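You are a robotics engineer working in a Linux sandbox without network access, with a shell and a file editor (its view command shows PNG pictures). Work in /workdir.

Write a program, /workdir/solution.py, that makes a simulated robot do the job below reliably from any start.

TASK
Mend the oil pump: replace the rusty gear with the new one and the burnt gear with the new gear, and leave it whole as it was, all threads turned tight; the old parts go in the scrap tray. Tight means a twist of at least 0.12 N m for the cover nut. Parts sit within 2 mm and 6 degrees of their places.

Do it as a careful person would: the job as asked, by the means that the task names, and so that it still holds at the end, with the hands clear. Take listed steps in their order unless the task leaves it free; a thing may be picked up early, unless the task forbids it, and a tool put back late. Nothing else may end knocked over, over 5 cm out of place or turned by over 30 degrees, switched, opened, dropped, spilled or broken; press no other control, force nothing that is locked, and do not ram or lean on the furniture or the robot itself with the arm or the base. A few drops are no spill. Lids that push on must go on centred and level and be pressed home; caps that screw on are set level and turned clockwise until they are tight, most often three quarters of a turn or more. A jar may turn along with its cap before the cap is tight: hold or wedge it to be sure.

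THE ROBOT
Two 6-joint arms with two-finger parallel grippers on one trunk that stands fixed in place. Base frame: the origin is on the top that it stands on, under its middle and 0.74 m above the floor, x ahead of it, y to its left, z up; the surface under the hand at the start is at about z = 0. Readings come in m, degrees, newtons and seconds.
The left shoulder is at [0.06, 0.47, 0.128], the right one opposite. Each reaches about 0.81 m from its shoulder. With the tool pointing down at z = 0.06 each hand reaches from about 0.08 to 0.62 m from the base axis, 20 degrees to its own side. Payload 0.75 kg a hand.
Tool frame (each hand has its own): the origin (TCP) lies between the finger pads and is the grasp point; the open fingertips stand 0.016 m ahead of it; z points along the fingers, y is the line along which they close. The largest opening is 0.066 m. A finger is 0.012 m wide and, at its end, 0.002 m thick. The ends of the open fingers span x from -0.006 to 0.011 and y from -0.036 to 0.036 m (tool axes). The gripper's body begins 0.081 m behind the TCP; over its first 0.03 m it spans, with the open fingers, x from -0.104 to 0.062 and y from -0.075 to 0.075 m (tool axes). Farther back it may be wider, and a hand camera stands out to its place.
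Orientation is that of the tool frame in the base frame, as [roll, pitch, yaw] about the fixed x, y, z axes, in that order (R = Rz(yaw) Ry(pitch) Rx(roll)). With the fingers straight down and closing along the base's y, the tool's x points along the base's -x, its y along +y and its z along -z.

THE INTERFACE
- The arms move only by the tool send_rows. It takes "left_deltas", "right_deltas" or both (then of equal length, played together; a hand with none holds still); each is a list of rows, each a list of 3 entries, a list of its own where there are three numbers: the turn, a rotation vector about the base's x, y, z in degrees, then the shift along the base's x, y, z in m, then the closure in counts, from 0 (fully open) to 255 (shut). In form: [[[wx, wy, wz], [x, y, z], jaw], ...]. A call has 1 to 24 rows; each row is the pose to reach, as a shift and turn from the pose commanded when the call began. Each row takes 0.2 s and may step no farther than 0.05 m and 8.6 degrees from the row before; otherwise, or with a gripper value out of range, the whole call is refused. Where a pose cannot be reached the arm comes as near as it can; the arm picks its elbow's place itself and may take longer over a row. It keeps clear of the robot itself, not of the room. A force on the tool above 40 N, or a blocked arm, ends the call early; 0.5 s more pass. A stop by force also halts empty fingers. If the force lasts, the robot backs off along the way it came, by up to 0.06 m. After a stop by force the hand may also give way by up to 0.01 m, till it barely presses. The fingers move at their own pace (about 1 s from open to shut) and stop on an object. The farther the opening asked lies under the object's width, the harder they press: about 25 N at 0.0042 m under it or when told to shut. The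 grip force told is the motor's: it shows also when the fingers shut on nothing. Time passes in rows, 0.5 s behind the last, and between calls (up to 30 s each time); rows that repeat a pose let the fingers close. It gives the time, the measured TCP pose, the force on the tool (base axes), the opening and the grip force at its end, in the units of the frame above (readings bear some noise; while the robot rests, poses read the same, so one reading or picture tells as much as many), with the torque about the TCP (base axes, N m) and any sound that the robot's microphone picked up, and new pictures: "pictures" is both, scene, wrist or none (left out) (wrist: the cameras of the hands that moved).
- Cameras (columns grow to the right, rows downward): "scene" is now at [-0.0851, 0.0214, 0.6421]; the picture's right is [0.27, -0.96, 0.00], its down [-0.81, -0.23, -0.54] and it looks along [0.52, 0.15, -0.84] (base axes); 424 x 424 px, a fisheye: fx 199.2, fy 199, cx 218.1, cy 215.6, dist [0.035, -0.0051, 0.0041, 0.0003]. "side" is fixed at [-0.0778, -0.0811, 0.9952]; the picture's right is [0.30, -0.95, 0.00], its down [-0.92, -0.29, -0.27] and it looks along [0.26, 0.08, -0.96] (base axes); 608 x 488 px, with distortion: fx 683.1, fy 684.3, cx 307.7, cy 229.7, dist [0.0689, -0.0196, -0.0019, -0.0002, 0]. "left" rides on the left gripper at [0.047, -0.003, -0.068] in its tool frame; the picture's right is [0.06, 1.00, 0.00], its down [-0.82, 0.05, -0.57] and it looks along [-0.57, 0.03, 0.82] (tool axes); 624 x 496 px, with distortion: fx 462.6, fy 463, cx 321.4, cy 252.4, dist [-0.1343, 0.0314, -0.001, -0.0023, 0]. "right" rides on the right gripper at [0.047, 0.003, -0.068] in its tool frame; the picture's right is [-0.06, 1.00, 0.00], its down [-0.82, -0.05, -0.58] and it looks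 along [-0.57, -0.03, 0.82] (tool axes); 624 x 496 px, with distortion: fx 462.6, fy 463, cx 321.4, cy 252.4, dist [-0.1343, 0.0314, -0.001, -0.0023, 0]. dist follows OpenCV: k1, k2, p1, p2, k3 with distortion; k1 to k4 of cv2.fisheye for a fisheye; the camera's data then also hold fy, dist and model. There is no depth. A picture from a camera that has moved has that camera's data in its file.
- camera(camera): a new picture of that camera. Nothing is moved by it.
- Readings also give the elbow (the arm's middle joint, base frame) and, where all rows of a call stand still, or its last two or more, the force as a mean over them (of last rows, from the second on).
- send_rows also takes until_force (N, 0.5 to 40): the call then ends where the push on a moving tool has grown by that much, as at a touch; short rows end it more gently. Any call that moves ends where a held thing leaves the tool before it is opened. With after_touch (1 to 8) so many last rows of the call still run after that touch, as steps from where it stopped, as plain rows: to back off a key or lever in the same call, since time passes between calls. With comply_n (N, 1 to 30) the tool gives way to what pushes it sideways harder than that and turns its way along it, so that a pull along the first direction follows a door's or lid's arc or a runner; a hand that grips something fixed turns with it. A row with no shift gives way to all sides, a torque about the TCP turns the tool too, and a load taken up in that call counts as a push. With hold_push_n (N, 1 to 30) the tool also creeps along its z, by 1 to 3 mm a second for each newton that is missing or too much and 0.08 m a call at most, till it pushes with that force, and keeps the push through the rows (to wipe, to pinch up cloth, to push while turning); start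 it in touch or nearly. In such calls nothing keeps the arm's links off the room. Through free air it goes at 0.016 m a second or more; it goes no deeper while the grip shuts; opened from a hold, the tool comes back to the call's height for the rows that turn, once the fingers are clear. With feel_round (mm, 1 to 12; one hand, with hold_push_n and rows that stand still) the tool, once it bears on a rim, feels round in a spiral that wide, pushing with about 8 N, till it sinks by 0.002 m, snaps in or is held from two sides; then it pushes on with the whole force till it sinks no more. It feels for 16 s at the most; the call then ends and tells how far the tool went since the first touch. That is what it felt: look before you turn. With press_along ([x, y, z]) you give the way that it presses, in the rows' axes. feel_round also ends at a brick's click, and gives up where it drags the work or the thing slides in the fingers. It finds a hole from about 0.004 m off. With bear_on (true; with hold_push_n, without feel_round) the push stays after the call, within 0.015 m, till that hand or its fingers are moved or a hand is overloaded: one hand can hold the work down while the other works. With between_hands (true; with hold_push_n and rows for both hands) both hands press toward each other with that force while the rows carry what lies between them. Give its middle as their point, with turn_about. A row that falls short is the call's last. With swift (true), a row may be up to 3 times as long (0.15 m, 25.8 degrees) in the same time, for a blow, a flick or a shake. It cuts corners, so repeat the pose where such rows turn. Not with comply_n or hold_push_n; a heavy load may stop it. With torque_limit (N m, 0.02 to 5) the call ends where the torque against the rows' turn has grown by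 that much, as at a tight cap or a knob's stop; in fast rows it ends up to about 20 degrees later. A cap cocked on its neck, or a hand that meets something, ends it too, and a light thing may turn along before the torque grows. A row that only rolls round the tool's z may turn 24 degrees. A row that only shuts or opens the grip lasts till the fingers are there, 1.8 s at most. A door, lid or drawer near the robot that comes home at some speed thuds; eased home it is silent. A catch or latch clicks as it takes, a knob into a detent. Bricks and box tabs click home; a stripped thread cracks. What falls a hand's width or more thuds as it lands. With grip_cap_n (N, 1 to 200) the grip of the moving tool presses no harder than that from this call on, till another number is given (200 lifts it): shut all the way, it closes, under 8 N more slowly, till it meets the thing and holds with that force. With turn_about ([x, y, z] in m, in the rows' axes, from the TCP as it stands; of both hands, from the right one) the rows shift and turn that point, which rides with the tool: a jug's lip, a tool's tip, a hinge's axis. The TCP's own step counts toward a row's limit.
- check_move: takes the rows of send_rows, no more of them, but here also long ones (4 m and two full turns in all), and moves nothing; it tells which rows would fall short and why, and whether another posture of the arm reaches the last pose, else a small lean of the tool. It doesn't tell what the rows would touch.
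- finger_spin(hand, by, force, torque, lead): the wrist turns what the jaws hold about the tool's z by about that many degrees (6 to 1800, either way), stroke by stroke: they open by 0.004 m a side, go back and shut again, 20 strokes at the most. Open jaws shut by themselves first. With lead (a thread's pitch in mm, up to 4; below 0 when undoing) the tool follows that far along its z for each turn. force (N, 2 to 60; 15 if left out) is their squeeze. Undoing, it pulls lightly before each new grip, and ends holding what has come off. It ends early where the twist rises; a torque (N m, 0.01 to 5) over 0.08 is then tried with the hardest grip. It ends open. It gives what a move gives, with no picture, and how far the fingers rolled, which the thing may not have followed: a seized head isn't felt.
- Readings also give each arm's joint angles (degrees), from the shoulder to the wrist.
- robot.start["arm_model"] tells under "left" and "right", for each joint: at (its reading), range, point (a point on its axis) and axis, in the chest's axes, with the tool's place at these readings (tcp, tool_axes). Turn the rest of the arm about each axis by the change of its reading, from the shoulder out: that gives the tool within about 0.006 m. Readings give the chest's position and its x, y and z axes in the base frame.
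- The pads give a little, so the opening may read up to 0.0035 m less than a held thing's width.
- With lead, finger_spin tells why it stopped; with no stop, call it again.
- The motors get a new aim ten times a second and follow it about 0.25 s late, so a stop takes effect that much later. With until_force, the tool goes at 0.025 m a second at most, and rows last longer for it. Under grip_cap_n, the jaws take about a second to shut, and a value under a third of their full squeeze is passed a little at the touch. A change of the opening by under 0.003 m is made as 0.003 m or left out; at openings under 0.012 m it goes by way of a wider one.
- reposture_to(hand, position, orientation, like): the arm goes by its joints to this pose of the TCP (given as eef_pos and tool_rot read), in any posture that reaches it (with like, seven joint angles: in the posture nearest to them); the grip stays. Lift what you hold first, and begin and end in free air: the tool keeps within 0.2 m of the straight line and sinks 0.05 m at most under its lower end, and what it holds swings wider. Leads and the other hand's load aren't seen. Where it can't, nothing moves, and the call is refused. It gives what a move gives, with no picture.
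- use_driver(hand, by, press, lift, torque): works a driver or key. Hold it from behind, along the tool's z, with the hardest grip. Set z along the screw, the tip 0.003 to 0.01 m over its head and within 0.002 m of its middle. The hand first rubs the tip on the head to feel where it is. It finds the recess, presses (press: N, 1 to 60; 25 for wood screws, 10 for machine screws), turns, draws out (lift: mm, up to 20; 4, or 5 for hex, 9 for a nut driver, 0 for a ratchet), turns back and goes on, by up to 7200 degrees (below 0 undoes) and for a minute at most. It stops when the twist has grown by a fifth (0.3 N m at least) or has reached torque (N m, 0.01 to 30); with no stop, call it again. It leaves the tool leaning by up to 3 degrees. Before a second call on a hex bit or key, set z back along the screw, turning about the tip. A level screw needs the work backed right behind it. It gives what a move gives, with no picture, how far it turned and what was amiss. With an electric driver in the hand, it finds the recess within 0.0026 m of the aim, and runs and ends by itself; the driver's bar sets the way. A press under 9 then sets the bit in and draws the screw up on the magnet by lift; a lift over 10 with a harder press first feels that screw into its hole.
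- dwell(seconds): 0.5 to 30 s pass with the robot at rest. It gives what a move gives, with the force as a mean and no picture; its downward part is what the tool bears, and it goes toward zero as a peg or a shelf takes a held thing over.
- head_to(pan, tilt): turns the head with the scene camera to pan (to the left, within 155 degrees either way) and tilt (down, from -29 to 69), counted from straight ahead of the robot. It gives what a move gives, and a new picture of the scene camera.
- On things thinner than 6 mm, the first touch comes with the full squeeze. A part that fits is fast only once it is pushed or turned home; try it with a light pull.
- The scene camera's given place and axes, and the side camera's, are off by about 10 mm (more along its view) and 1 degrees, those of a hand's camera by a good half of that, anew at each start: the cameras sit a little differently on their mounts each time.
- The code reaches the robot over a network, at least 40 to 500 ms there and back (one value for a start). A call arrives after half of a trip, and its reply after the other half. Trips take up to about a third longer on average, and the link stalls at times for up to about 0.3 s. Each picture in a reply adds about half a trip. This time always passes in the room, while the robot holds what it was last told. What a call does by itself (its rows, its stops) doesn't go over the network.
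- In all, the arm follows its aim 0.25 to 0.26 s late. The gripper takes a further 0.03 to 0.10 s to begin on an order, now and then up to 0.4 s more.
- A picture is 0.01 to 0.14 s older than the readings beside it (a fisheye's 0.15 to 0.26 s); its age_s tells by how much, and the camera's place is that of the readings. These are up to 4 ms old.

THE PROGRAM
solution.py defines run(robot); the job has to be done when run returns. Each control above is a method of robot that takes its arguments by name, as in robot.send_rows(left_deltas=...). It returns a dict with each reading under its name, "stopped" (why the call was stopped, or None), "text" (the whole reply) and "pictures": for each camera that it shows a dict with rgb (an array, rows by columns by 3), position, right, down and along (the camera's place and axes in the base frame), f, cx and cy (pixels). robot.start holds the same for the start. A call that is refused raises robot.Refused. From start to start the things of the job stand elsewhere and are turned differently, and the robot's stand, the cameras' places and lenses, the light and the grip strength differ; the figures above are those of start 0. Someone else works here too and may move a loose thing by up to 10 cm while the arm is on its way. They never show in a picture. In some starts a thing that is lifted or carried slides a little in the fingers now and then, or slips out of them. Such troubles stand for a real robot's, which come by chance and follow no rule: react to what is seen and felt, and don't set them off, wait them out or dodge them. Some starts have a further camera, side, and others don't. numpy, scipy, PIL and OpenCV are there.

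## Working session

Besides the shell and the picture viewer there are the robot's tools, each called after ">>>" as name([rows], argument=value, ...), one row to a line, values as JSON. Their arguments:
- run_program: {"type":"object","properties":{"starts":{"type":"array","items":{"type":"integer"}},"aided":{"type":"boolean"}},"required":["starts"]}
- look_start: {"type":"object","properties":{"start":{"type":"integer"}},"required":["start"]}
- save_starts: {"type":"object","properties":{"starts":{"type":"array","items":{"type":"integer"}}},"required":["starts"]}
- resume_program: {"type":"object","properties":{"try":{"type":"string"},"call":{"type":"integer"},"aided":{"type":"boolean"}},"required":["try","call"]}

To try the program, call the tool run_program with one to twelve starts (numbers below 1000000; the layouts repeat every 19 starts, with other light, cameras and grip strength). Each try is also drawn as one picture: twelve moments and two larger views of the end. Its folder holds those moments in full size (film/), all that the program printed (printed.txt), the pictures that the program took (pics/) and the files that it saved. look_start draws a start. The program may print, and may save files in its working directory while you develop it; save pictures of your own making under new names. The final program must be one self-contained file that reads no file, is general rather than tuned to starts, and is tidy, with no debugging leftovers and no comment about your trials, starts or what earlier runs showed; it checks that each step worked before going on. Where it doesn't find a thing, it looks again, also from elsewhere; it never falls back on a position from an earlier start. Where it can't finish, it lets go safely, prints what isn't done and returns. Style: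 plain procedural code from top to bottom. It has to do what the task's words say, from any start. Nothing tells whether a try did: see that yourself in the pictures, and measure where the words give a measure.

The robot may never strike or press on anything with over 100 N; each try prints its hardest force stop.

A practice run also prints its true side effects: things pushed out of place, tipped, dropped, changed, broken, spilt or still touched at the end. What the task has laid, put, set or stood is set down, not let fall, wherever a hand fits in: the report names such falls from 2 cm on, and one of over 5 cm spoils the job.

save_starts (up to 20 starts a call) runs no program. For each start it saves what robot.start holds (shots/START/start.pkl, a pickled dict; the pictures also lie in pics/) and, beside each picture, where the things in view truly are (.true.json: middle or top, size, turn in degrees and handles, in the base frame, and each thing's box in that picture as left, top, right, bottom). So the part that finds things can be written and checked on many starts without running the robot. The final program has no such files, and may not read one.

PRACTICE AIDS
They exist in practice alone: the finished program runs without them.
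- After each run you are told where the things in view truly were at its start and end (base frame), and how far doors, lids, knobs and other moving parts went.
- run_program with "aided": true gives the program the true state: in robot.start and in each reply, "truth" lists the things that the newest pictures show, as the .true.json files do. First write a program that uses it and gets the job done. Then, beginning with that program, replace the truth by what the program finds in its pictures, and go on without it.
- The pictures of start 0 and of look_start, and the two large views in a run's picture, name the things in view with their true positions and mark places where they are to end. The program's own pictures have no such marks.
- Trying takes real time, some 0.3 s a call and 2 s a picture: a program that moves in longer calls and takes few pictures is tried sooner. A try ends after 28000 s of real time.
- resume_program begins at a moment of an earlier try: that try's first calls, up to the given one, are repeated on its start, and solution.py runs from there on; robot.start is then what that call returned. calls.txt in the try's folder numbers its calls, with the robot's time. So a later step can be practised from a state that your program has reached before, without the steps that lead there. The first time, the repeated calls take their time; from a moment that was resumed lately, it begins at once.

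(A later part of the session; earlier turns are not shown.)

View /workdir/tmp/a.png

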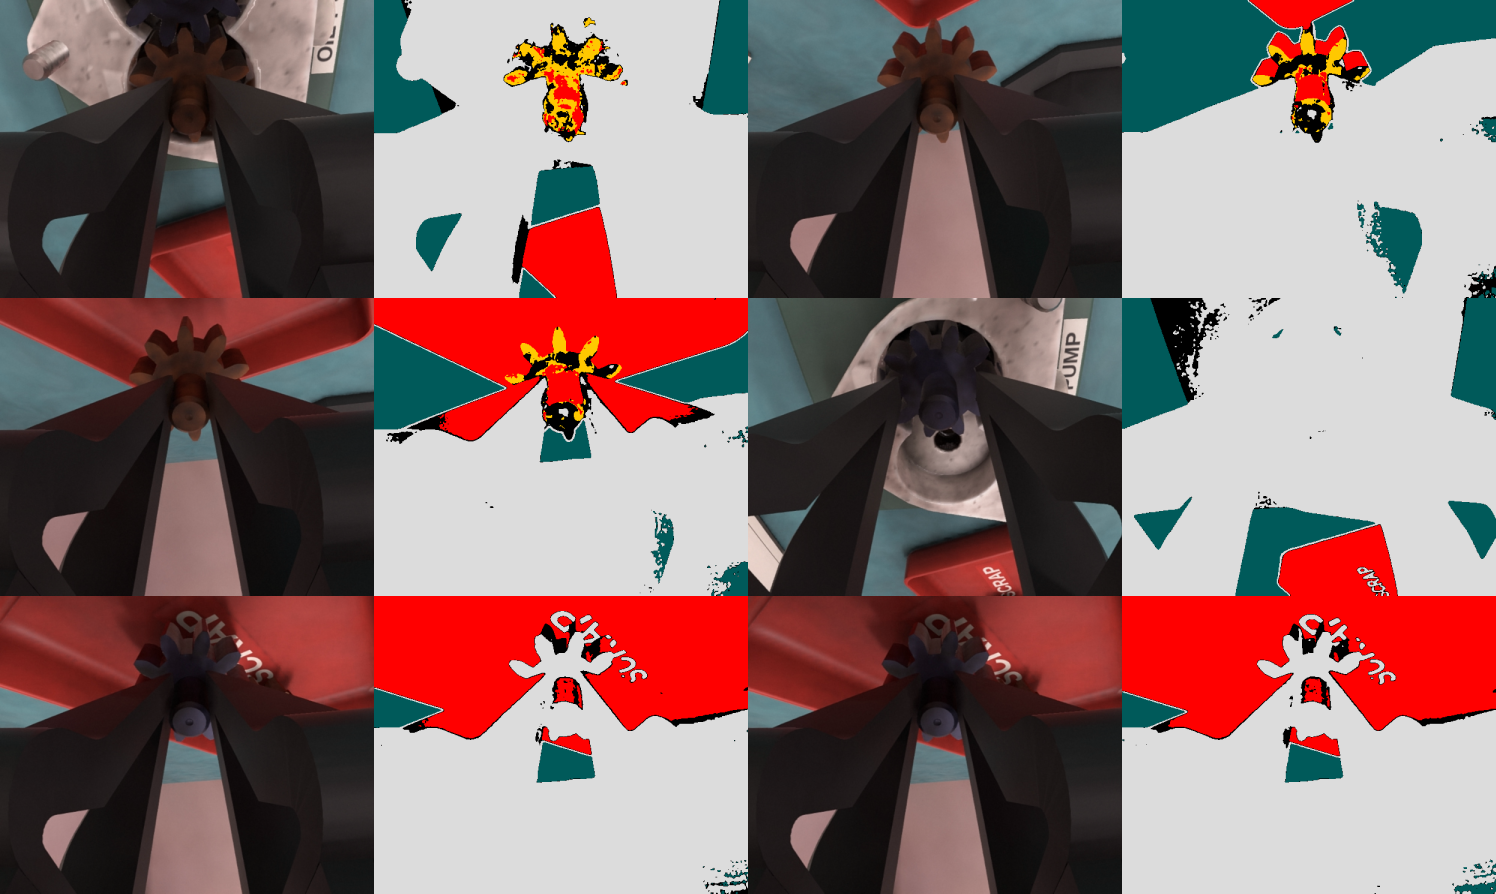

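```bash
cd /workdir && ls -la . src exp tools && wc -l src/*.py exp/*.py && cat src/10_base.py src/20_arm.py
```

```text
.:
total 96
drwxr-xr-x 10 agent agent  4096 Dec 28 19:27 .
drwxr-xr-x 22 root  root   4096 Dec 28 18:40 ..
drwxr-xr-x  2 agent agent  4096 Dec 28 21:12 exp
drwxr-xr-x  2 agent agent  4096 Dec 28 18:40 pics
drwxr-xr-x 35 agent agent  4096 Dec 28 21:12 runs
drwxr-xr-x 40 agent agent  4096 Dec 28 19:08 shots
-rw-r--r--  1 agent agent 45872 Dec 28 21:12 solution.py
drwxr-xr-x  2 agent agent  4096 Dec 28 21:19 src
drwxr-xr-x  3 agent agent  4096 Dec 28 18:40 start0
drwxr-xr-x  2 agent agent  4096 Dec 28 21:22 tmp
drwxr-xr-x  2 agent agent  4096 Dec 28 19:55 tools

exp:
total 52
drwxr-xr-x  2 agent agent 4096 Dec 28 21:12 .
drwxr-xr-x 10 agent agent 4096 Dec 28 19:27 ..
-rw-r--r--  1 agent agent  279 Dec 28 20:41 common.py
-rw-r--r--  1 agent agent 1239 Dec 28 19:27 e1.py
-rw-r--r--  1 agent agent 1712 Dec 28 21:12 e10.py
-rw-r--r--  1 agent agent 1215 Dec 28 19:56 e2.py
-rw-r--r--  1 agent agent 3136 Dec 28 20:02 e3.py
-rw-r--r--  1 agent agent 2223 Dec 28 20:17 e4.py
-rw-r--r--  1 agent agent 1179 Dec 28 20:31 e5.py
-rw-r--r--  1 agent agent 3303 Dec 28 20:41 e6.py
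-rw-r--r--  1 agent agent 2371 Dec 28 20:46 e7.py
-rw-r--r--  1 agent agent 1715 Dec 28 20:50 e8.py
-rw-r--r--  1 agent agent 3516 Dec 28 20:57 e9.py

src:
total 84
drwxr-xr-x  2 agent agent  4096 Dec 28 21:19 .
drwxr-xr-x 10 agent agent  4096 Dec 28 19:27 ..
-rw-r--r--  1 agent agent  2126 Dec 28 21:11 10_base.py
-rw-r--r--  1 agent agent 10448 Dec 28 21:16 20_arm.py
-rw-r--r--  1 agent agent 10875 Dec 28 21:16 30_vision.py
-rw-r--r--  1 agent agent  4820 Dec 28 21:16 40_shapes.py
-rw-r--r--  1 agent agent  4948 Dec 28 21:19 45_room.py
-rw-r--r--  1 agent agent  6051 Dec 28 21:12 50_calib.py
-rw-r--r--  1 agent agent  5198 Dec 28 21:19 52_map.py
-rw-r--r--  1 agent agent  2573 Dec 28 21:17 55_survey.py
-rw-r--r--  1 agent agent  5687 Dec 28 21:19 57_parts.py
-rw-r--r--  1 agent agent  2423 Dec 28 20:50 dev.py

tools:
total 68
drwxr-xr-x  2 agent agent 4096 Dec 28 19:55 .
drwxr-xr-x 10 agent agent 4096 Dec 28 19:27 ..
-rw-r--r--  1 agent agent 1503 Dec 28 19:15 an.py
-rw-r--r--  1 agent agent 5277 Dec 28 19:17 ba.py
-rw-r--r--  1 agent agent 1853 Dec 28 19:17 ba2.py
-rw-r--r--  1 agent agent  597 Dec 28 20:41 build.py
-rw-r--r--  1 agent agent 2095 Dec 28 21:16 env.py
-rw-r--r--  1 agent agent 2905 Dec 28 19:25 fing.py
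-rw-r--r--  1 agent agent 1159 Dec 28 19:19 kin1.py
-rw-r--r--  1 agent agent 3525 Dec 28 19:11 lib0.py
-rw-r--r--  1 agent agent  922 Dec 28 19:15 lm.py
-rw-r--r--  1 agent agent  574 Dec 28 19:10 mont.py
-rw-r--r--  1 agent agent  644 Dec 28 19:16 o2.py
-rw-r--r--  1 agent agent 1381 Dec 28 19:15 sfm.py
-rw-r--r--  1 agent agent  678 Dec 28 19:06 table.py
-rw-r--r--  1 agent agent 2562 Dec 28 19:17 vis0.py
   90 src/10_base.py
  237 src/20_arm.py
  217 src/30_vision.py
   94 src/40_shapes.py
  105 src/45_room.py
  110 src/50_calib.py
  112 src/52_map.py
   56 src/55_survey.py
  109 src/57_parts.py
   43 src/dev.py
    4 exp/common.py
   24 exp/e1.py
   25 exp/e10.py
   26 exp/e2.py
   55 exp/e3.py
   30 exp/e4.py
   24 exp/e5.py
   44 exp/e6.py
   32 exp/e7.py
   24 exp/e8.py
   49 exp/e9.py
 1510 total
"""Mends the oil pump with the right arm, guided by its hand camera."""
import itertools

import cv2
import numpy as np
from scipy.optimize import least_squares
from scipy.sparse.csgraph import dijkstra
from scipy.spatial import ConvexHull
from scipy.spatial.transform import Rotation

MM = 0.001
DEG = np.pi / 180
X, Y, Z = np.eye(3)
DOWN = np.diag([-1.0, 1.0, -1.0])


class Stuck(Exception):
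    """A step that could not be done."""


# ---------------------------------------------------------------- poses

def unit(v):
    return v / np.maximum(np.linalg.norm(v, axis=-1, keepdims=True), 1e-12)


def turn(vector):
    return cv2.Rodrigues(np.asarray(vector, float))[0]


def turn_of(matrix):
    return Rotation.from_matrix(matrix).as_rotvec()


def pose(position=(0, 0, 0), axes=np.eye(3)):
    result = np.eye(4)
    result[:3, :3], result[:3, 3] = axes, position
    return result


def flat_pose(x, y, z=0.0, yaw=0.0):
    return pose((x, y, z), turn(yaw * Z))


def inverse(frame):
    return pose(-frame[:3, :3].T @ frame[:3, 3], frame[:3, :3].T)


def apply(frame, points):
    return np.asarray(points) @ frame[:3, :3].T + frame[:3, 3]


def nudged(frame, change):
    """The frame shifted by change[:3] and turned about its own origin by change[3:]."""
    return pose(frame[:3, 3] + change[:3], turn(change[3:]) @ frame[:3, :3])


def shifted(frame, shift):
    return pose(frame[:3, 3] + shift, frame[:3, :3])


def difference(frame, origin):
    return np.r_[frame[:3, 3] - origin[:3, 3], turn_of(frame[:3, :3] @ origin[:3, :3].T)]


def yaw_of(frame):
    return np.arctan2(frame[1, 0], frame[0, 0])


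def tilt_of(frame):
    return np.arccos(np.clip(frame[2, 2], -1, 1))


def wrap(angle, period=2 * np.pi):
    return (angle + period / 2) % period - period / 2


def hand_pose(position, yaw, lean=0.0):
    """Fingers down; the camera looks toward yaw, and lean swings the fingers that way."""
    return pose(position, turn(yaw * Z) @ turn(-lean * Y) @ DOWN)


def hand_yaw(tool):
    return np.arctan2(-tool[0, 1], tool[1, 1])


def heading(yaw):
    return np.array([np.cos(yaw), np.sin(yaw), 0.0])


# ---------------------------------------------------------------- the arm

JOINTS = [0, 1, 3, 4, 5, 6]
BAND = np.array([0.18, 0.85, 0.45, 0.40, 0.45, 0.28]) * DEG     # how far a joint may trail its aim
DRAG = np.array([0.12, 0.65, 0.30, 0.25, 0.30, 0.18]) * DEG     # how far it trails after a long move
DRAG_AT_ONCE = np.array([0.08, 0.60, 0.10, 0.0, 0.0, 0.05]) * DEG   # and after a very short one
LEAST = np.array([0.04, 0.08, 0.10, 0.15, 0.15, 0.20]) * DEG    # the least correction worth trying
SAG = np.array([0.0, -1.0, -0.45, 0.0, 0.0, 0.0]) * DEG         # command minus reading, at rest
FULL_GAP = 66 * MM
TIP, WRIST = 16 * MM, 204 * MM                                  # ahead of and behind the TCP


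def make_arm(robot, hand):
    start = robot.start
    model, chest = start["arm_model"][hand], np.array(start["chest position"])
    arm = dict(robot=robot, hand=hand, jaw=0, rest=SAG, offsets=np.zeros(6), rise=0.0, load=np.zeros((0, 4)),
               room=robot_solids(), mat=np.ones(3), pump_sights=[], finger_sights=[],
               zero=np.radians(model["at"])[JOINTS], limits=np.radians(model["range"])[JOINTS],
               points=np.array(model["point"])[JOINTS] + chest, axes=unit(np.array(model["axis"])[JOINTS]),
               tool=pose(model["tcp"] + chest, Rotation.from_matrix(np.transpose(model["tool_axes"])).as_matrix()))
    take_reading(arm, start)
    arm["aim"] = arm["q"] + SAG
    arm["mount"] = arm["told_mount"] = inverse(read_pose(arm)) @ camera_pose(start["pictures"][hand])
    return arm


def camera_pose(picture):
    axes = np.transpose([picture["right"], picture["down"], picture["along"]])
    return pose(picture["position"], Rotation.from_matrix(axes).as_matrix())


def read_pose(arm):
    reply, hand = arm["reply"], arm["hand"]
    return pose(reply[hand + "_eef_pos"], Rotation.from_euler("xyz", reply[hand + "_tool_rot"], True).as_matrix())


def take_reading(arm, reply):
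    arm["reply"] = reply
    arm["q"] = solve(arm, read_pose(arm), np.radians(reply[arm["hand"] + "_joint angles"])[JOINTS])
    arm["gap"] = reply[arm["hand"] + "_finger_gap"]


def chain(arm, q):
    """The tool's pose at these joint angles, and its Jacobian."""
    frame, axes, points = np.eye(4), [], []
    for axis, point, angle in zip(arm["axes"], arm["points"], q - arm["zero"]):
        axes.append(frame[:3, :3] @ axis)
        points.append(apply(frame, point))
        step = turn(axis * angle)
        frame = frame @ pose(point - step @ point, step)
    frame = frame @ arm["tool"]
    return frame, np.vstack([np.cross(axes, frame[:3, 3] - points).T, np.transpose(axes)])


def solve(arm, goal, q):
    for _ in range(60):
        frame, jacobian = chain(arm, q)
        miss = difference(goal, frame)
        if np.abs(miss).max() < 1e-6:
            break
        step = np.linalg.solve(jacobian.T @ jacobian + 1e-6 * np.eye(6), jacobian.T @ miss)
        q = q + step * min(1.0, 0.3 / max(np.abs(step).max(), 1e-9))
    return q


def tool_at(arm, q=None):
    """Where the tool truly is at these joint readings."""
    return shifted(chain(arm, (arm["q"] if q is None else q) + arm["offsets"])[0], arm["rise"] * Z)


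def joints_near(arm, goal, q):
    return solve(arm, shifted(goal, -arm["rise"] * Z), q + arm["offsets"]) - arm["offsets"]


def within_limits(arm, q):
    return (q > arm["limits"][:, 0] + 4 * DEG).all() and (q < arm["limits"][:, 1] - 4 * DEG).all() and q[4] > 18 * DEG


def joints_for(arm, goal):
    """The right arm's joint readings, elbow up and wrist bent, at a pose of the tool; None if it is out of reach."""
    wrist = goal[:3, 3] - WRIST * goal[:3, 2]
    out = wrist - arm["points"][1]
    if not 0.16 < np.linalg.norm(out) < 0.598:
        return None
    bearing = np.arctan2(out[1], out[0])
    q = joints_near(arm, hand_pose(wrist - WRIST * Z, bearing), np.r_[bearing, 20 * DEG, 90 * DEG, 0, 70 * DEG, 0])
    q = np.r_[(q + arm["offsets"])[:3], 0, 0, 0]
    straight, jacobian = chain(arm, q)
    axes = np.c_[jacobian[3:, 3:5], np.cross(jacobian[3:, 3], jacobian[3:, 4])]
    q[3:] = Rotation.from_matrix(axes.T @ goal[:3, :3] @ straight[:3, :3].T @ axes).as_euler("XYX")
    q = joints_near(arm, goal, q - arm["offsets"])
    reached = np.abs(difference(tool_at(arm, q), goal)).max() < 1e-4
    return q if reached and within_limits(arm, q) and abs(q[3]) < 110 * DEG else None


def send(arm, aims, **options):
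    """Plays joint aims as rows, with more rows between those that lie too far apart; False if it was stopped."""
    steps = []
    for begin, end in zip([arm["aim"], *aims], aims):
        change = difference(chain(arm, end)[0], chain(arm, begin)[0])
        limit = 22 * DEG if np.abs(end - begin)[:5].max() < 1e-9 else 7.5 * DEG
        count = int(max(np.linalg.norm(change[:3]) / 0.044, np.linalg.norm(change[3:]) / limit,
                        np.abs(end - begin).max() / 22 / DEG)) + 1
        steps += [begin + (end - begin) * (k + 1) / count for k in range(count)]
    for first in range(0, len(steps), 24):
        part = steps[first:first + 24]
        origin = chain(arm, arm["aim"])[0]
        changes = [difference(chain(arm, q)[0], origin) for q in part]
        rows = [[np.degrees(c[3:]).tolist(), c[:3].tolist(), arm["jaw"]] for c in changes]
        take_reading(arm, arm["robot"].send_rows(**{arm["hand"] + "_deltas": rows}, **options))
        arm["aim"] = part[-1]
        if arm["reply"]["stopped"]:
            arm["aim"] = arm["q"] + arm["rest"]
            return False
    return True


def move(arm, aims):
    """Plays aims in free air, and learns from the lag where the middle of each joint's dead band lies."""
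    before = arm["q"]
    if not send(arm, aims):
        raise Stuck("the arm met something on its way")
    lag, travel = arm["aim"] - arm["q"], arm["q"] - before
    rest = np.where(np.abs(travel) > 1.5 * DEG, 0.4 * arm["rest"] + 0.6 * (lag - np.sign(travel) * DRAG), arm["rest"])
    arm["rest"] = np.clip(rest, lag - BAND, lag + BAND)


def slack(arm):
    return arm["aim"] - arm["q"] - arm["rest"]


def relax(arm):
    """Aims each joint at the middle of its dead band, so that the hand neither pushes nor creeps."""
    send(arm, [arm["q"] + arm["rest"]])


def aim_for(arm, q):
    """The aim that takes the joints from where they are to q, across their dead bands."""
    miss = q - arm["q"]
    drag = np.sign(miss) * np.minimum(DRAG, DRAG_AT_ONCE + 0.25 * np.abs(miss))
    aim = q + arm["rest"] + drag
    aim = np.where((arm["aim"] - aim) * miss > 0, np.where(np.abs(slack(arm)) < 1.01 * BAND, arm["aim"] + miss, aim), aim)
    return np.where(np.abs(miss) > LEAST, aim, arm["q"] + arm["rest"])


def line(arm, begin, end):
    """Joint steps that take the TCP along a straight line."""
    start, goal = tool_at(arm, begin)[:3, 3], tool_at(arm, end)[:3, 3]
    count = int(max(np.linalg.norm(goal - start) / 0.03, np.abs(end - begin).max() / (6.5 * DEG))) + 1
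    steps = []
    for share in np.arange(1, count + 1) / count:
        q = begin + share * (end - begin)
        on_line = joints_near(arm, pose(start + share * (goal - start), tool_at(arm, q)[:3, :3]), q)
        steps.append(on_line if np.abs(on_line - q).max() < 0.8 else q)
    return steps


def follow(arm, end):
    lag = aim_for(arm, end) - end
    move(arm, [q + lag for q in line(arm, arm["q"], end)])


def glide(arm, goal):
    """Moves the tool on a straight line through free air, to a pose not far off."""
    end = joints_near(arm, goal, arm["q"])
    if np.abs(difference(tool_at(arm, end), goal)).max() > 1e-3:
        raise Stuck("a place is out of reach")
    follow(arm, end)


def miss_at(arm, goal, point):
    """How far a point of the tool's frame is from where it would be at the goal."""
    return apply(goal, point) - apply(tool_at(arm), point)


def settle(arm, goal, within=1.5 * MM, tries=6):
    """Brings the tool onto a pose close by in a few corrections of all joints."""
    q = joints_near(arm, goal, arm["q"])
    for _ in range(tries):
        if np.linalg.norm(miss_at(arm, goal, TIP * Z)) < within and np.abs(q - arm["q"]).max() < 0.3 * DEG + within / 0.3:
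            break
        move(arm, [aim_for(arm, q)])


def go(arm, goal, within=1.5 * MM):
    glide(arm, goal)
    settle(arm, goal, within)


def pinpoint(arm, goal, point, within=0.45 * MM):
    """Trims the place of a point of the tool with the waist, the shoulder and the wrist.

    The wrist cannot make small steps, so it swings away and comes back from the same side each time."""
    trimmed, wrist = [0, 1, 4], None
    for attempt in range(30):
        miss = miss_at(arm, goal, point)
        if np.hypot(*miss[:2]) < within * (1 + attempt / 30) and abs(miss[2]) < 1 * MM:
            break
        frame, jacobian = chain(arm, arm["q"] + arm["offsets"])
        levers = (jacobian[:3] + np.cross(jacobian[3:].T, frame[:3, :3] @ point).T)[:, trimmed]
        need = np.linalg.solve(levers, miss)
        worth = np.abs(need) * np.linalg.norm(levers, axis=0) > [0.55 * within, 0.8 * MM, 0.7 * within]
        aim = arm["aim"].copy()
        for joint, change in zip(trimmed[:2], need * worth):
            way = np.sign(change)
            aim[joint] += 0.8 * change + way * max(DRAG_AT_ONCE[joint] - way * slack(arm)[joint], 0)
        if worth[2]:
            wrist = arm["q"][4] + need[2] + arm["rest"][4] + DRAG[4] if wrist is None else wrist + 0.6 * need[2]
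            aim[4] = wrist
        move(arm, [aim - 1.1 * DEG * np.eye(6)[4]] * (2 * int(worth[2])) + [aim])
    relax(arm)


def raised(arm, goal, height):
    """The pose from which the shoulder alone lowers the tool by this height onto the goal."""
    q = joints_near(arm, goal, arm["q"])
    q[1] += height / chain(arm, q + arm["offsets"])[1][2, 1]
    return tool_at(arm, q)


def sink(arm, depth):
    """Lowers the tool with the shoulder alone, which leaves the other joints where they were trimmed."""
    angle = -depth / chain(arm, arm["q"] + arm["offsets"])[1][2, 1]
    change = np.eye(6)[1] * (angle + np.sign(angle) * DRAG[1] - slack(arm)[1])
    send(arm, [arm["aim"] + 0.5 * change, arm["aim"] + change])


def roll(arm, angle):
    """Turns the hand about its own axis, counter-clockwise as seen from behind it."""
    return send(arm, [arm["aim"] - np.eye(6)[5] * angle])


def set_gap(arm, gap, **options):
    arm["jaw"] = int(np.clip(round(255 * (1 - gap / FULL_GAP)), 0, 255))
    send(arm, [arm["aim"]] * 2, **options)
```

```bash
cd /workdir && cat src/30_vision.py src/40_shapes.py
```

```text
# ---------------------------------------------------------------- pictures

def project(view, points):
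    """Pixels of points of the world."""
    local = apply(inverse(view["pose"]), points)
    k = view["dist"]
    if view["model"] == "fisheye":
        off = np.maximum(np.hypot(local[..., 0], local[..., 1]), 1e-9)
        angle = np.arctan2(off, local[..., 2])
        scale = angle * np.polyval([k[3], k[2], k[1], k[0], 1], angle ** 2) / off
        u, v = local[..., 0] * scale, local[..., 1] * scale
    else:
        depth = np.maximum(local[..., 2], 0.7 * np.hypot(local[..., 0], local[..., 1]) + 1e-6)
        x, y = local[..., 0] / depth, local[..., 1] / depth
        r = x * x + y * y
        scale = 1 + r * (k[0] + r * (k[1] + r * k[4]))
        u = x * scale + 2 * k[2] * x * y + k[3] * (r + 2 * x * x)
        v = y * scale + k[2] * (r + 2 * y * y) + 2 * k[3] * x * y
    return np.stack([view["f"] * u + view["cx"], view["fy"] * v + view["cy"]], -1)


def rays(view, pixels):
    matrix = np.array([[view["f"], 0, view["cx"]], [0, view["fy"], view["cy"]], [0, 0, 1.0]])
    undistort = cv2.fisheye.undistortPoints if view["model"] == "fisheye" else cv2.undistortPoints
    flat = undistort(np.array(pixels, float).reshape(-1, 1, 2), matrix, np.array(view["dist"], float)).reshape(-1, 2)
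    return np.c_[flat, np.ones(len(flat))] @ view["pose"][:3, :3].T


def on_level(view, pixels, height):
    """The points at this height that these pixels show."""
    ways, eye = rays(view, pixels), view["pose"][:3, 3]
    return eye + ways * ((height - eye[2]) / np.minimum(ways[:, 2:], -0.05))


def sample(image, pixels):
    pixels = np.asarray(pixels, np.float32)
    return cv2.remap(image, pixels[..., 0], pixels[..., 1], cv2.INTER_LINEAR, borderMode=cv2.BORDER_REPLICATE)


def make_view(picture, frame, mat=(1, 1, 1)):
    """A picture with its camera's pose and its layers; mat is the colour that the layer "warm" takes as neutral."""
    smooth = cv2.GaussianBlur(picture["rgb"].astype(np.float32), (0, 0), 0.7)
    red, green, blue = cv2.split(smooth)
    layers = dict(red=red, blue=blue, grey=(red + green + blue) / 3, white=smooth.min(2),
                  warm=red / np.float32(mat[0]) - blue / np.float32(mat[2]))
    return dict(picture, pose=frame, smooth=smooth, mat=np.float32(mat), layers=layers, hidden=np.zeros(red.shape, np.uint8))


def look(arm):
    """A picture of the hand camera, with its true pose and with the fingers masked."""
    send(arm, [arm["aim"]], pictures="wrist")
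    return place_view(arm, dict(arm["reply"]["pictures"][arm["hand"]], q=arm["q"], gap=arm["gap"]))


def place_view(arm, picture):
    tool = tool_at(arm, picture["q"])
    view = dict(make_view(picture, tool @ arm["mount"], arm["mat"]), tool=tool)
    for side in (-1, 1):
        tip, heel, inner, outer = finger_corners(view["gap"], side)
        bend = tip + 1.3 * (outer - tip)
        corners = project(view, apply(view["tool"], [bend, tip, heel, inner]))
        edge = corners[0, 0] + 700 * side
        low = corners[2] + 3 * (corners[3] - corners[2])
        outline = np.vstack([[edge, corners[0, 1] - 45], corners[:3], low, [edge, low[1]]]).astype(np.int32)
        cv2.fillPoly(view["hidden"], [outline], 1)
        cv2.polylines(view["hidden"], [outline], True, 1, 12)
    return view


def cover_up(view, mask, points, margin=4):
    """Adds the outline of a convex thing to a mask."""
    hull = cv2.convexHull(project(view, points).astype(np.int32))
    cv2.fillConvexPoly(mask, hull, 1)
    if margin:
        cv2.polylines(mask, [hull], True, 1, 2 * margin)
    return mask


def in_sight(view, points, mask):
    pixels = project(view, points)
    seen = ((pixels > 4) & (pixels < np.array(mask.shape[::-1]) - 5)).all(1)
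    column, row = pixels[seen].round().astype(int).T
    seen[seen] = mask[row, column] == 0
    return seen


# ---------------------------------------------------------------- fitting shapes to the edges in pictures
# A shape is a function of the eye's place in the thing's frame. It gives groups of edge points, each with its
# direction (the thing lies to the left), the layer that shows it, the sign of the step in that layer from
# outside to inside (0 for either) and the convex solids that may hide it.

def ring(centre, radius, height, count=24, phase=0.0):
    angles = phase + np.arange(count) * 2 * np.pi / count
    return np.c_[centre[0] + radius * np.cos(angles), centre[1] + radius * np.sin(angles), np.full(count, height)]


def box(centre, half_x, half_y, height):
    return np.array([[centre[0] + a * half_x, centre[1] + b * half_y, height]
                     for a, b in ((1, 1), (-1, 1), (-1, -1), (1, -1))])


def post(centre, radius, low, high):
    return np.vstack([ring(centre, radius, low, 12), ring(centre, radius, high, 12)])


def along(corners, spacing, closed=True):
    """Points and directions along the sides of a polygon."""
    points, ways = [], []
    for a, b in zip(corners if closed else corners[:-1], np.roll(corners, -1, 0)):
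        count = max(1, int(np.linalg.norm(b - a) / spacing))
        points.append(a + (0.05 + 0.9 * (np.arange(count)[:, None] + 0.5) / count) * (b - a))
        ways.append(np.tile(unit(b - a), (count, 1)))
    return np.vstack(points), np.vstack(ways)


def around(centre, radius, height, count=24):
    return ring(centre, radius, height, count), ring((0, 0), 1, 0, count, np.pi / 2)


def facing(edge, eye, sign, least=0.0):
    """The part of a level edge whose wall faces the eye (sign 1) or is turned from it (sign -1)."""
    points, ways = edge
    keep = sign * (np.cross(ways, Z) * unit(eye - points)).sum(1) > least
    return points[keep], ways[keep]


def edges(edge, layer, sign, behind=()):
    return dict(points=edge[0], ways=edge[1], layer=layer, sign=sign, behind=behind)


def edge_profiles(view, shape, frame, span):
    """For each visible edge point: the point, its pixel, its normal and the contrast across it at each offset."""
    offsets = np.arange(-span - 1, span + 1.01, 0.5)
    found, masks = [], {}
    for group in shape(apply(inverse(frame), view["pose"][:3, 3])):
        if id(group["behind"]) not in masks:
            mask = view["hidden"].copy()
            for solid in group["behind"]:
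                cover_up(view, mask, apply(frame, solid))
            masks[id(group["behind"])] = mask
        seen = in_sight(view, apply(frame, group["points"]), masks[id(group["behind"])])
        if not seen.any():
            continue
        points = group["points"][seen]
        pixels = project(view, apply(frame, points))
        ways = unit(project(view, apply(frame, points + 1e-4 * group["ways"][seen])) - pixels)
        normals = np.c_[-ways[:, 1], ways[:, 0]]
        spots = pixels[:, None] + offsets[None, :, None] * normals[:, None]
        values = sum(sample(view["layers"][group["layer"]], spots + k * ways[:, None]) for k in (-1.5, 0, 1.5)) / 3
        light = sample(view["layers"]["grey"], spots).mean(1, keepdims=True) + 15
        steps = (values[:, :-4] - values[:, 4:]) / light
        found.append((points, pixels, normals, steps * group["sign"] if group["sign"] else np.abs(steps)))
    if not found:
        return np.zeros((0, 3)), np.zeros((0, 2)), np.zeros((0, 2)), np.zeros((0, len(offsets) - 4))
    return [np.concatenate(part) for part in zip(*found)]


def edge_matches(view, shape, frame, span):
    """Edge points, the pixels where the picture shows them, their normals, and how many were looked for."""
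    points, pixels, normals, steps = edge_profiles(view, shape, frame, span)
    offsets = np.arange(-span, span + 0.01, 0.5)[1:-1]
    middle = steps[:, 1:-1]
    peaks = (middle >= steps[:, :-2]) & (middle > steps[:, 2:]) & (middle > 0.04)
    scores = np.where(peaks, np.abs(middle) ** 0.7 * np.exp(-0.8 * (offsets / span) ** 2), 0)
    keep = np.flatnonzero(scores.max(1, initial=0) > 0)
    best = scores[keep].argmax(1)
    a, b, c = (steps[keep, best + k] for k in range(3))
    shift = offsets[best] + 0.25 * (a - c) / np.minimum(a - 2 * b + c, -1e-6)
    return points[keep], pixels[keep] + shift[:, None] * normals[keep], normals[keep], len(points)


def slide(view, shape, frame, span):
    """The shift across the line of sight, of up to span pixels, that best lays the shape on the picture."""
    points, _, normals, steps = edge_profiles(view, shape, frame, span)
    if len(points) < 8:
        return np.zeros(3)
    steps = cv2.dilate(np.clip(steps, 0, 0.25).astype(np.float32), np.ones((1, 7)))
    steps = cv2.blur(steps, (5, 1))
    grid = np.mgrid[-span:span + 1, -span:span + 1].reshape(2, -1).T
    grid = grid[np.hypot(*grid.T) <= span]
    columns = np.clip((2 * (grid @ normals.T + span)).round().astype(int), 0, steps.shape[1] - 1)
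    best = grid[steps[np.arange(len(points)), columns].sum(1).argmax()]
    depth = apply(inverse(view["pose"]) @ frame, points)[:, 2].mean()
    return view["pose"][:3, :2] @ best * depth / view["f"]


def fit(views, shape, guess, spread, spans=(8, 5, 3, 3), start=None, glow=1e-3):
    """The pose of a thing from its edges. spread: how far off the guess may be, in the thing's own axes;
    glow: by how many pixels the picture may show its outline grown or shrunk.

    Gives the pose, the share and number of edge points that it explains, and the fit's information matrix."""
    frame, grown = guess if start is None else start, 0.0
    spread = np.maximum(np.r_[spread, glow], 1e-6)
    share, count, information = 0.0, 0, np.zeros((7, 7))
    for span in spans:
        matches = [edge_matches(view, shape, frame, span) for view in views]
        if sum(len(match[0]) for match in matches) < 6:
            return dict(pose=frame, share=0.0, count=0, information=np.zeros((6, 6)))

        def misses(trial):
            return grown + np.concatenate([((project(view, apply(trial, points)) - pixels) * normals).sum(1)
                                           for view, (points, pixels, normals, _) in zip(views, matches)])

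        for _ in range(4):
            miss = misses(frame)
            slopes = np.transpose([misses(frame @ nudged(np.eye(4), 1e-6 * d)) - miss for d in np.eye(6)]) / 1e-6
            slopes = np.c_[slopes, np.ones(len(miss))]
            weights = 1 / (1 + (miss / max(span / 4, 1.0)) ** 2) ** 2
            information = slopes.T @ (slopes * weights[:, None])
            strayed = np.r_[difference(inverse(guess) @ frame, np.eye(4)), grown]
            step = np.linalg.solve(information + np.diag(spread ** -2), slopes.T @ (weights * miss) + strayed / spread ** 2)
            frame, grown = frame @ nudged(np.eye(4), -step[:6]), grown - step[6]
        count = int((np.abs(misses(frame)) < 1.2).sum())
        share = count / sum(match[3] for match in matches)
    return dict(pose=frame, share=share, count=count, information=information[:6, :6], grown=grown)


# ---------------------------------------------------------------- the shapes of the things
# The pump's frame stands on the bench under the middle of its plate, with x toward the single stud.

STUDS = np.array([[-30, 47], [-30, -47], [42, 0]]) * MM
PLATE_TOP = 9.6 * MM
COVER_FOOT, COVER_TOP, BOSS_TOP = 48 * MM, 56 * MM, 73 * MM
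NUT_HEIGHT, NUT_CORNER, NUT_FLANGE, NUT_BORE = 13 * MM, 8.27 * MM, 9 * MM, 4.27 * MM
COVER_HOLE, STUD_TOP = 4.8 * MM, 65 * MM
GEAR_UNDER, GEAR_FACE, GEAR_TOP, GEAR_TIP, SHAFT, TOOTH = 12 * MM, 32 * MM, 52 * MM, 21 * MM, 6 * MM, 36 * DEG
BOLTS = [((57.9, 72.9), -39), ((57.9, -72.9), -1), ((-57.9, 72.9), 1), ((-57.9, -72.9), -19)]
HALF_OUTLINE = np.array([[49.6, 7.1], [20.6, 38.4], [11.2, 44.6], [-27.6, 57.1], [-37.4, 54.4], [-40.8, 47]]) * MM
OUTLINE = np.c_[np.vstack([HALF_OUTLINE, HALF_OUTLINE[::-1] * [1, -1]]), np.zeros(12)]
PORTS = np.vstack([box((-46 * MM, 0), 8 * MM, 12 * MM, z) for z in (15 * MM, 40 * MM)])
LEAFLET_FACE = np.array([[0, 210, 0], [0, -210, 0], [124, -210, 265], [124, 210, 265]]) * MM
LEAFLET = np.vstack([LEAFLET_FACE, LEAFLET_FACE[:2] + 193 * MM * X])


def finger_corners(gap, side):
    """In the tool's frame: both corners of a fingertip, a point on its inner edge and one on its outer edge."""
    corners = np.array([[8.8, 0.0, 16.17], [-1.42, -0.14, 15.83], [-18.16, 4.6, -30], [13.6, 13.35, -10]]) * MM
    return (corners + gap / 2 * Y) * [1, side, 1]


def finger_shape(gap):
    groups = []
    for side in (-1, 1):
        tip, heel, inner, outer = finger_corners(gap, side)
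        points, ways = along(np.array([outer, tip, heel, inner]), 1.5 * MM, closed=False)
        groups.append(edges((points, side * ways), "grey", -1))
    return lambda eye: groups


def plate_edges(eye):
    behind = [np.vstack([1.04 * OUTLINE + z * Z for z in (PLATE_TOP, COVER_TOP)]), PORTS,
              np.vstack([post(stud, NUT_FLANGE, COVER_TOP, BOSS_TOP) for stud in STUDS])]
    groups = [edges(facing(along(box((0, 0), 69.57 * MM, 84.57 * MM, PLATE_TOP), 5 * MM), eye, -1), "blue", -1, behind),
              edges(along(box((-61.96 * MM, 0), 5.68 * MM, 30.16 * MM, PLATE_TOP), 3 * MM), "red", 1, behind)]
    for centre, phase in BOLTS:
        head = ring(np.array(centre) * MM, 7.13 * MM, 14.83 * MM, 6, phase * DEG)
        groups.append(edges(along(head, 2.3 * MM), "red", 1, behind))
    return groups


def cover_edges(eye):
    behind = [post(stud, NUT_FLANGE, COVER_TOP, COVER_TOP + NUT_HEIGHT) for stud in STUDS]
    behind.append(np.vstack([box((0, 0), 12 * MM, 30 * MM, z) for z in (COVER_TOP, BOSS_TOP)]))
    return [edges(facing(along(OUTLINE + COVER_TOP * Z, 3.5 * MM), eye, -1, 0.1), "red", 1, behind)]


def closed_pump_shape(eye):
    bores = [edges(around(stud, NUT_BORE, COVER_TOP + NUT_HEIGHT, 16), "grey", -1) for stud in STUDS]
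    return plate_edges(eye) + cover_edges(eye) + bores


def cover_shape(eye):
    """The cover alone, with its frame in the middle of its underside."""
    top = (COVER_TOP - COVER_FOOT) * Z
    behind = [np.vstack([box((0, 0), 12 * MM, 30 * MM, z - COVER_FOOT) for z in (COVER_TOP, BOSS_TOP)])]
    holes = [edges(around(stud, COVER_HOLE, top[2], 20), "red", -1, behind) for stud in STUDS]
    return holes + [edges(facing(along(OUTLINE + top, 3 * MM), eye, -1, 0.1), "red", 1, behind),
                    edges(facing(along(OUTLINE, 3 * MM), eye, 1, 0.1), "red", 1, behind)]


def nut_shape(eye):
    """A nut, with its frame under its flange and x toward a corner."""
    corners = ring((0, 0), NUT_CORNER, NUT_HEIGHT, 6)
    return [edges(around((0, 0), NUT_BORE, NUT_HEIGHT, 20), "red", -1),
            edges(facing(along(corners, 1.3 * MM), eye, -1, 0.03), "warm", 1),
            edges(facing(along(corners, 1.3 * MM), eye, 1, 0.03), "red", 0),
            edges(facing(around((0, 0), NUT_FLANGE, 0, 36), eye, 1, 0.1), "warm", 1)]


def gear_outline(height):
    flank = np.array([[13.35, -2.1], [16.2, -2.6], [18.3, -2.35], [21.1, -0.95]]) * MM
    tooth = np.c_[np.vstack([flank, flank[::-1] * [1, -1]]), np.full(8, height)]
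    return np.vstack([tooth @ turn(k * TOOTH * Z).T for k in range(10)])


def gear_shape(eye, layer="warm", sign=1):
    """A gear, with its frame under the short end of its shaft and x along a tooth."""
    if eye[2] > (GEAR_UNDER + GEAR_FACE) / 2:
        face, end, flip = GEAR_FACE, GEAR_TOP, 1
    else:
        face, end, flip = GEAR_UNDER, 0.0, -1
    points, ways = along(gear_outline(face), 1.3 * MM)
    rim = around((0, 0), SHAFT - 1.15 * MM, end, 20)
    return [edges((points, flip * ways), layer, sign, [post((0, 0), SHAFT - 0.5 * MM, face, end)]), edges(rim, "grey", 0)]


def leaflet_shape(eye):
    """The leaflet, with its frame in the middle of its front foot and x toward its back."""
    return [edges(along(LEAFLET_FACE, 12 * MM), "white", 1)]
```

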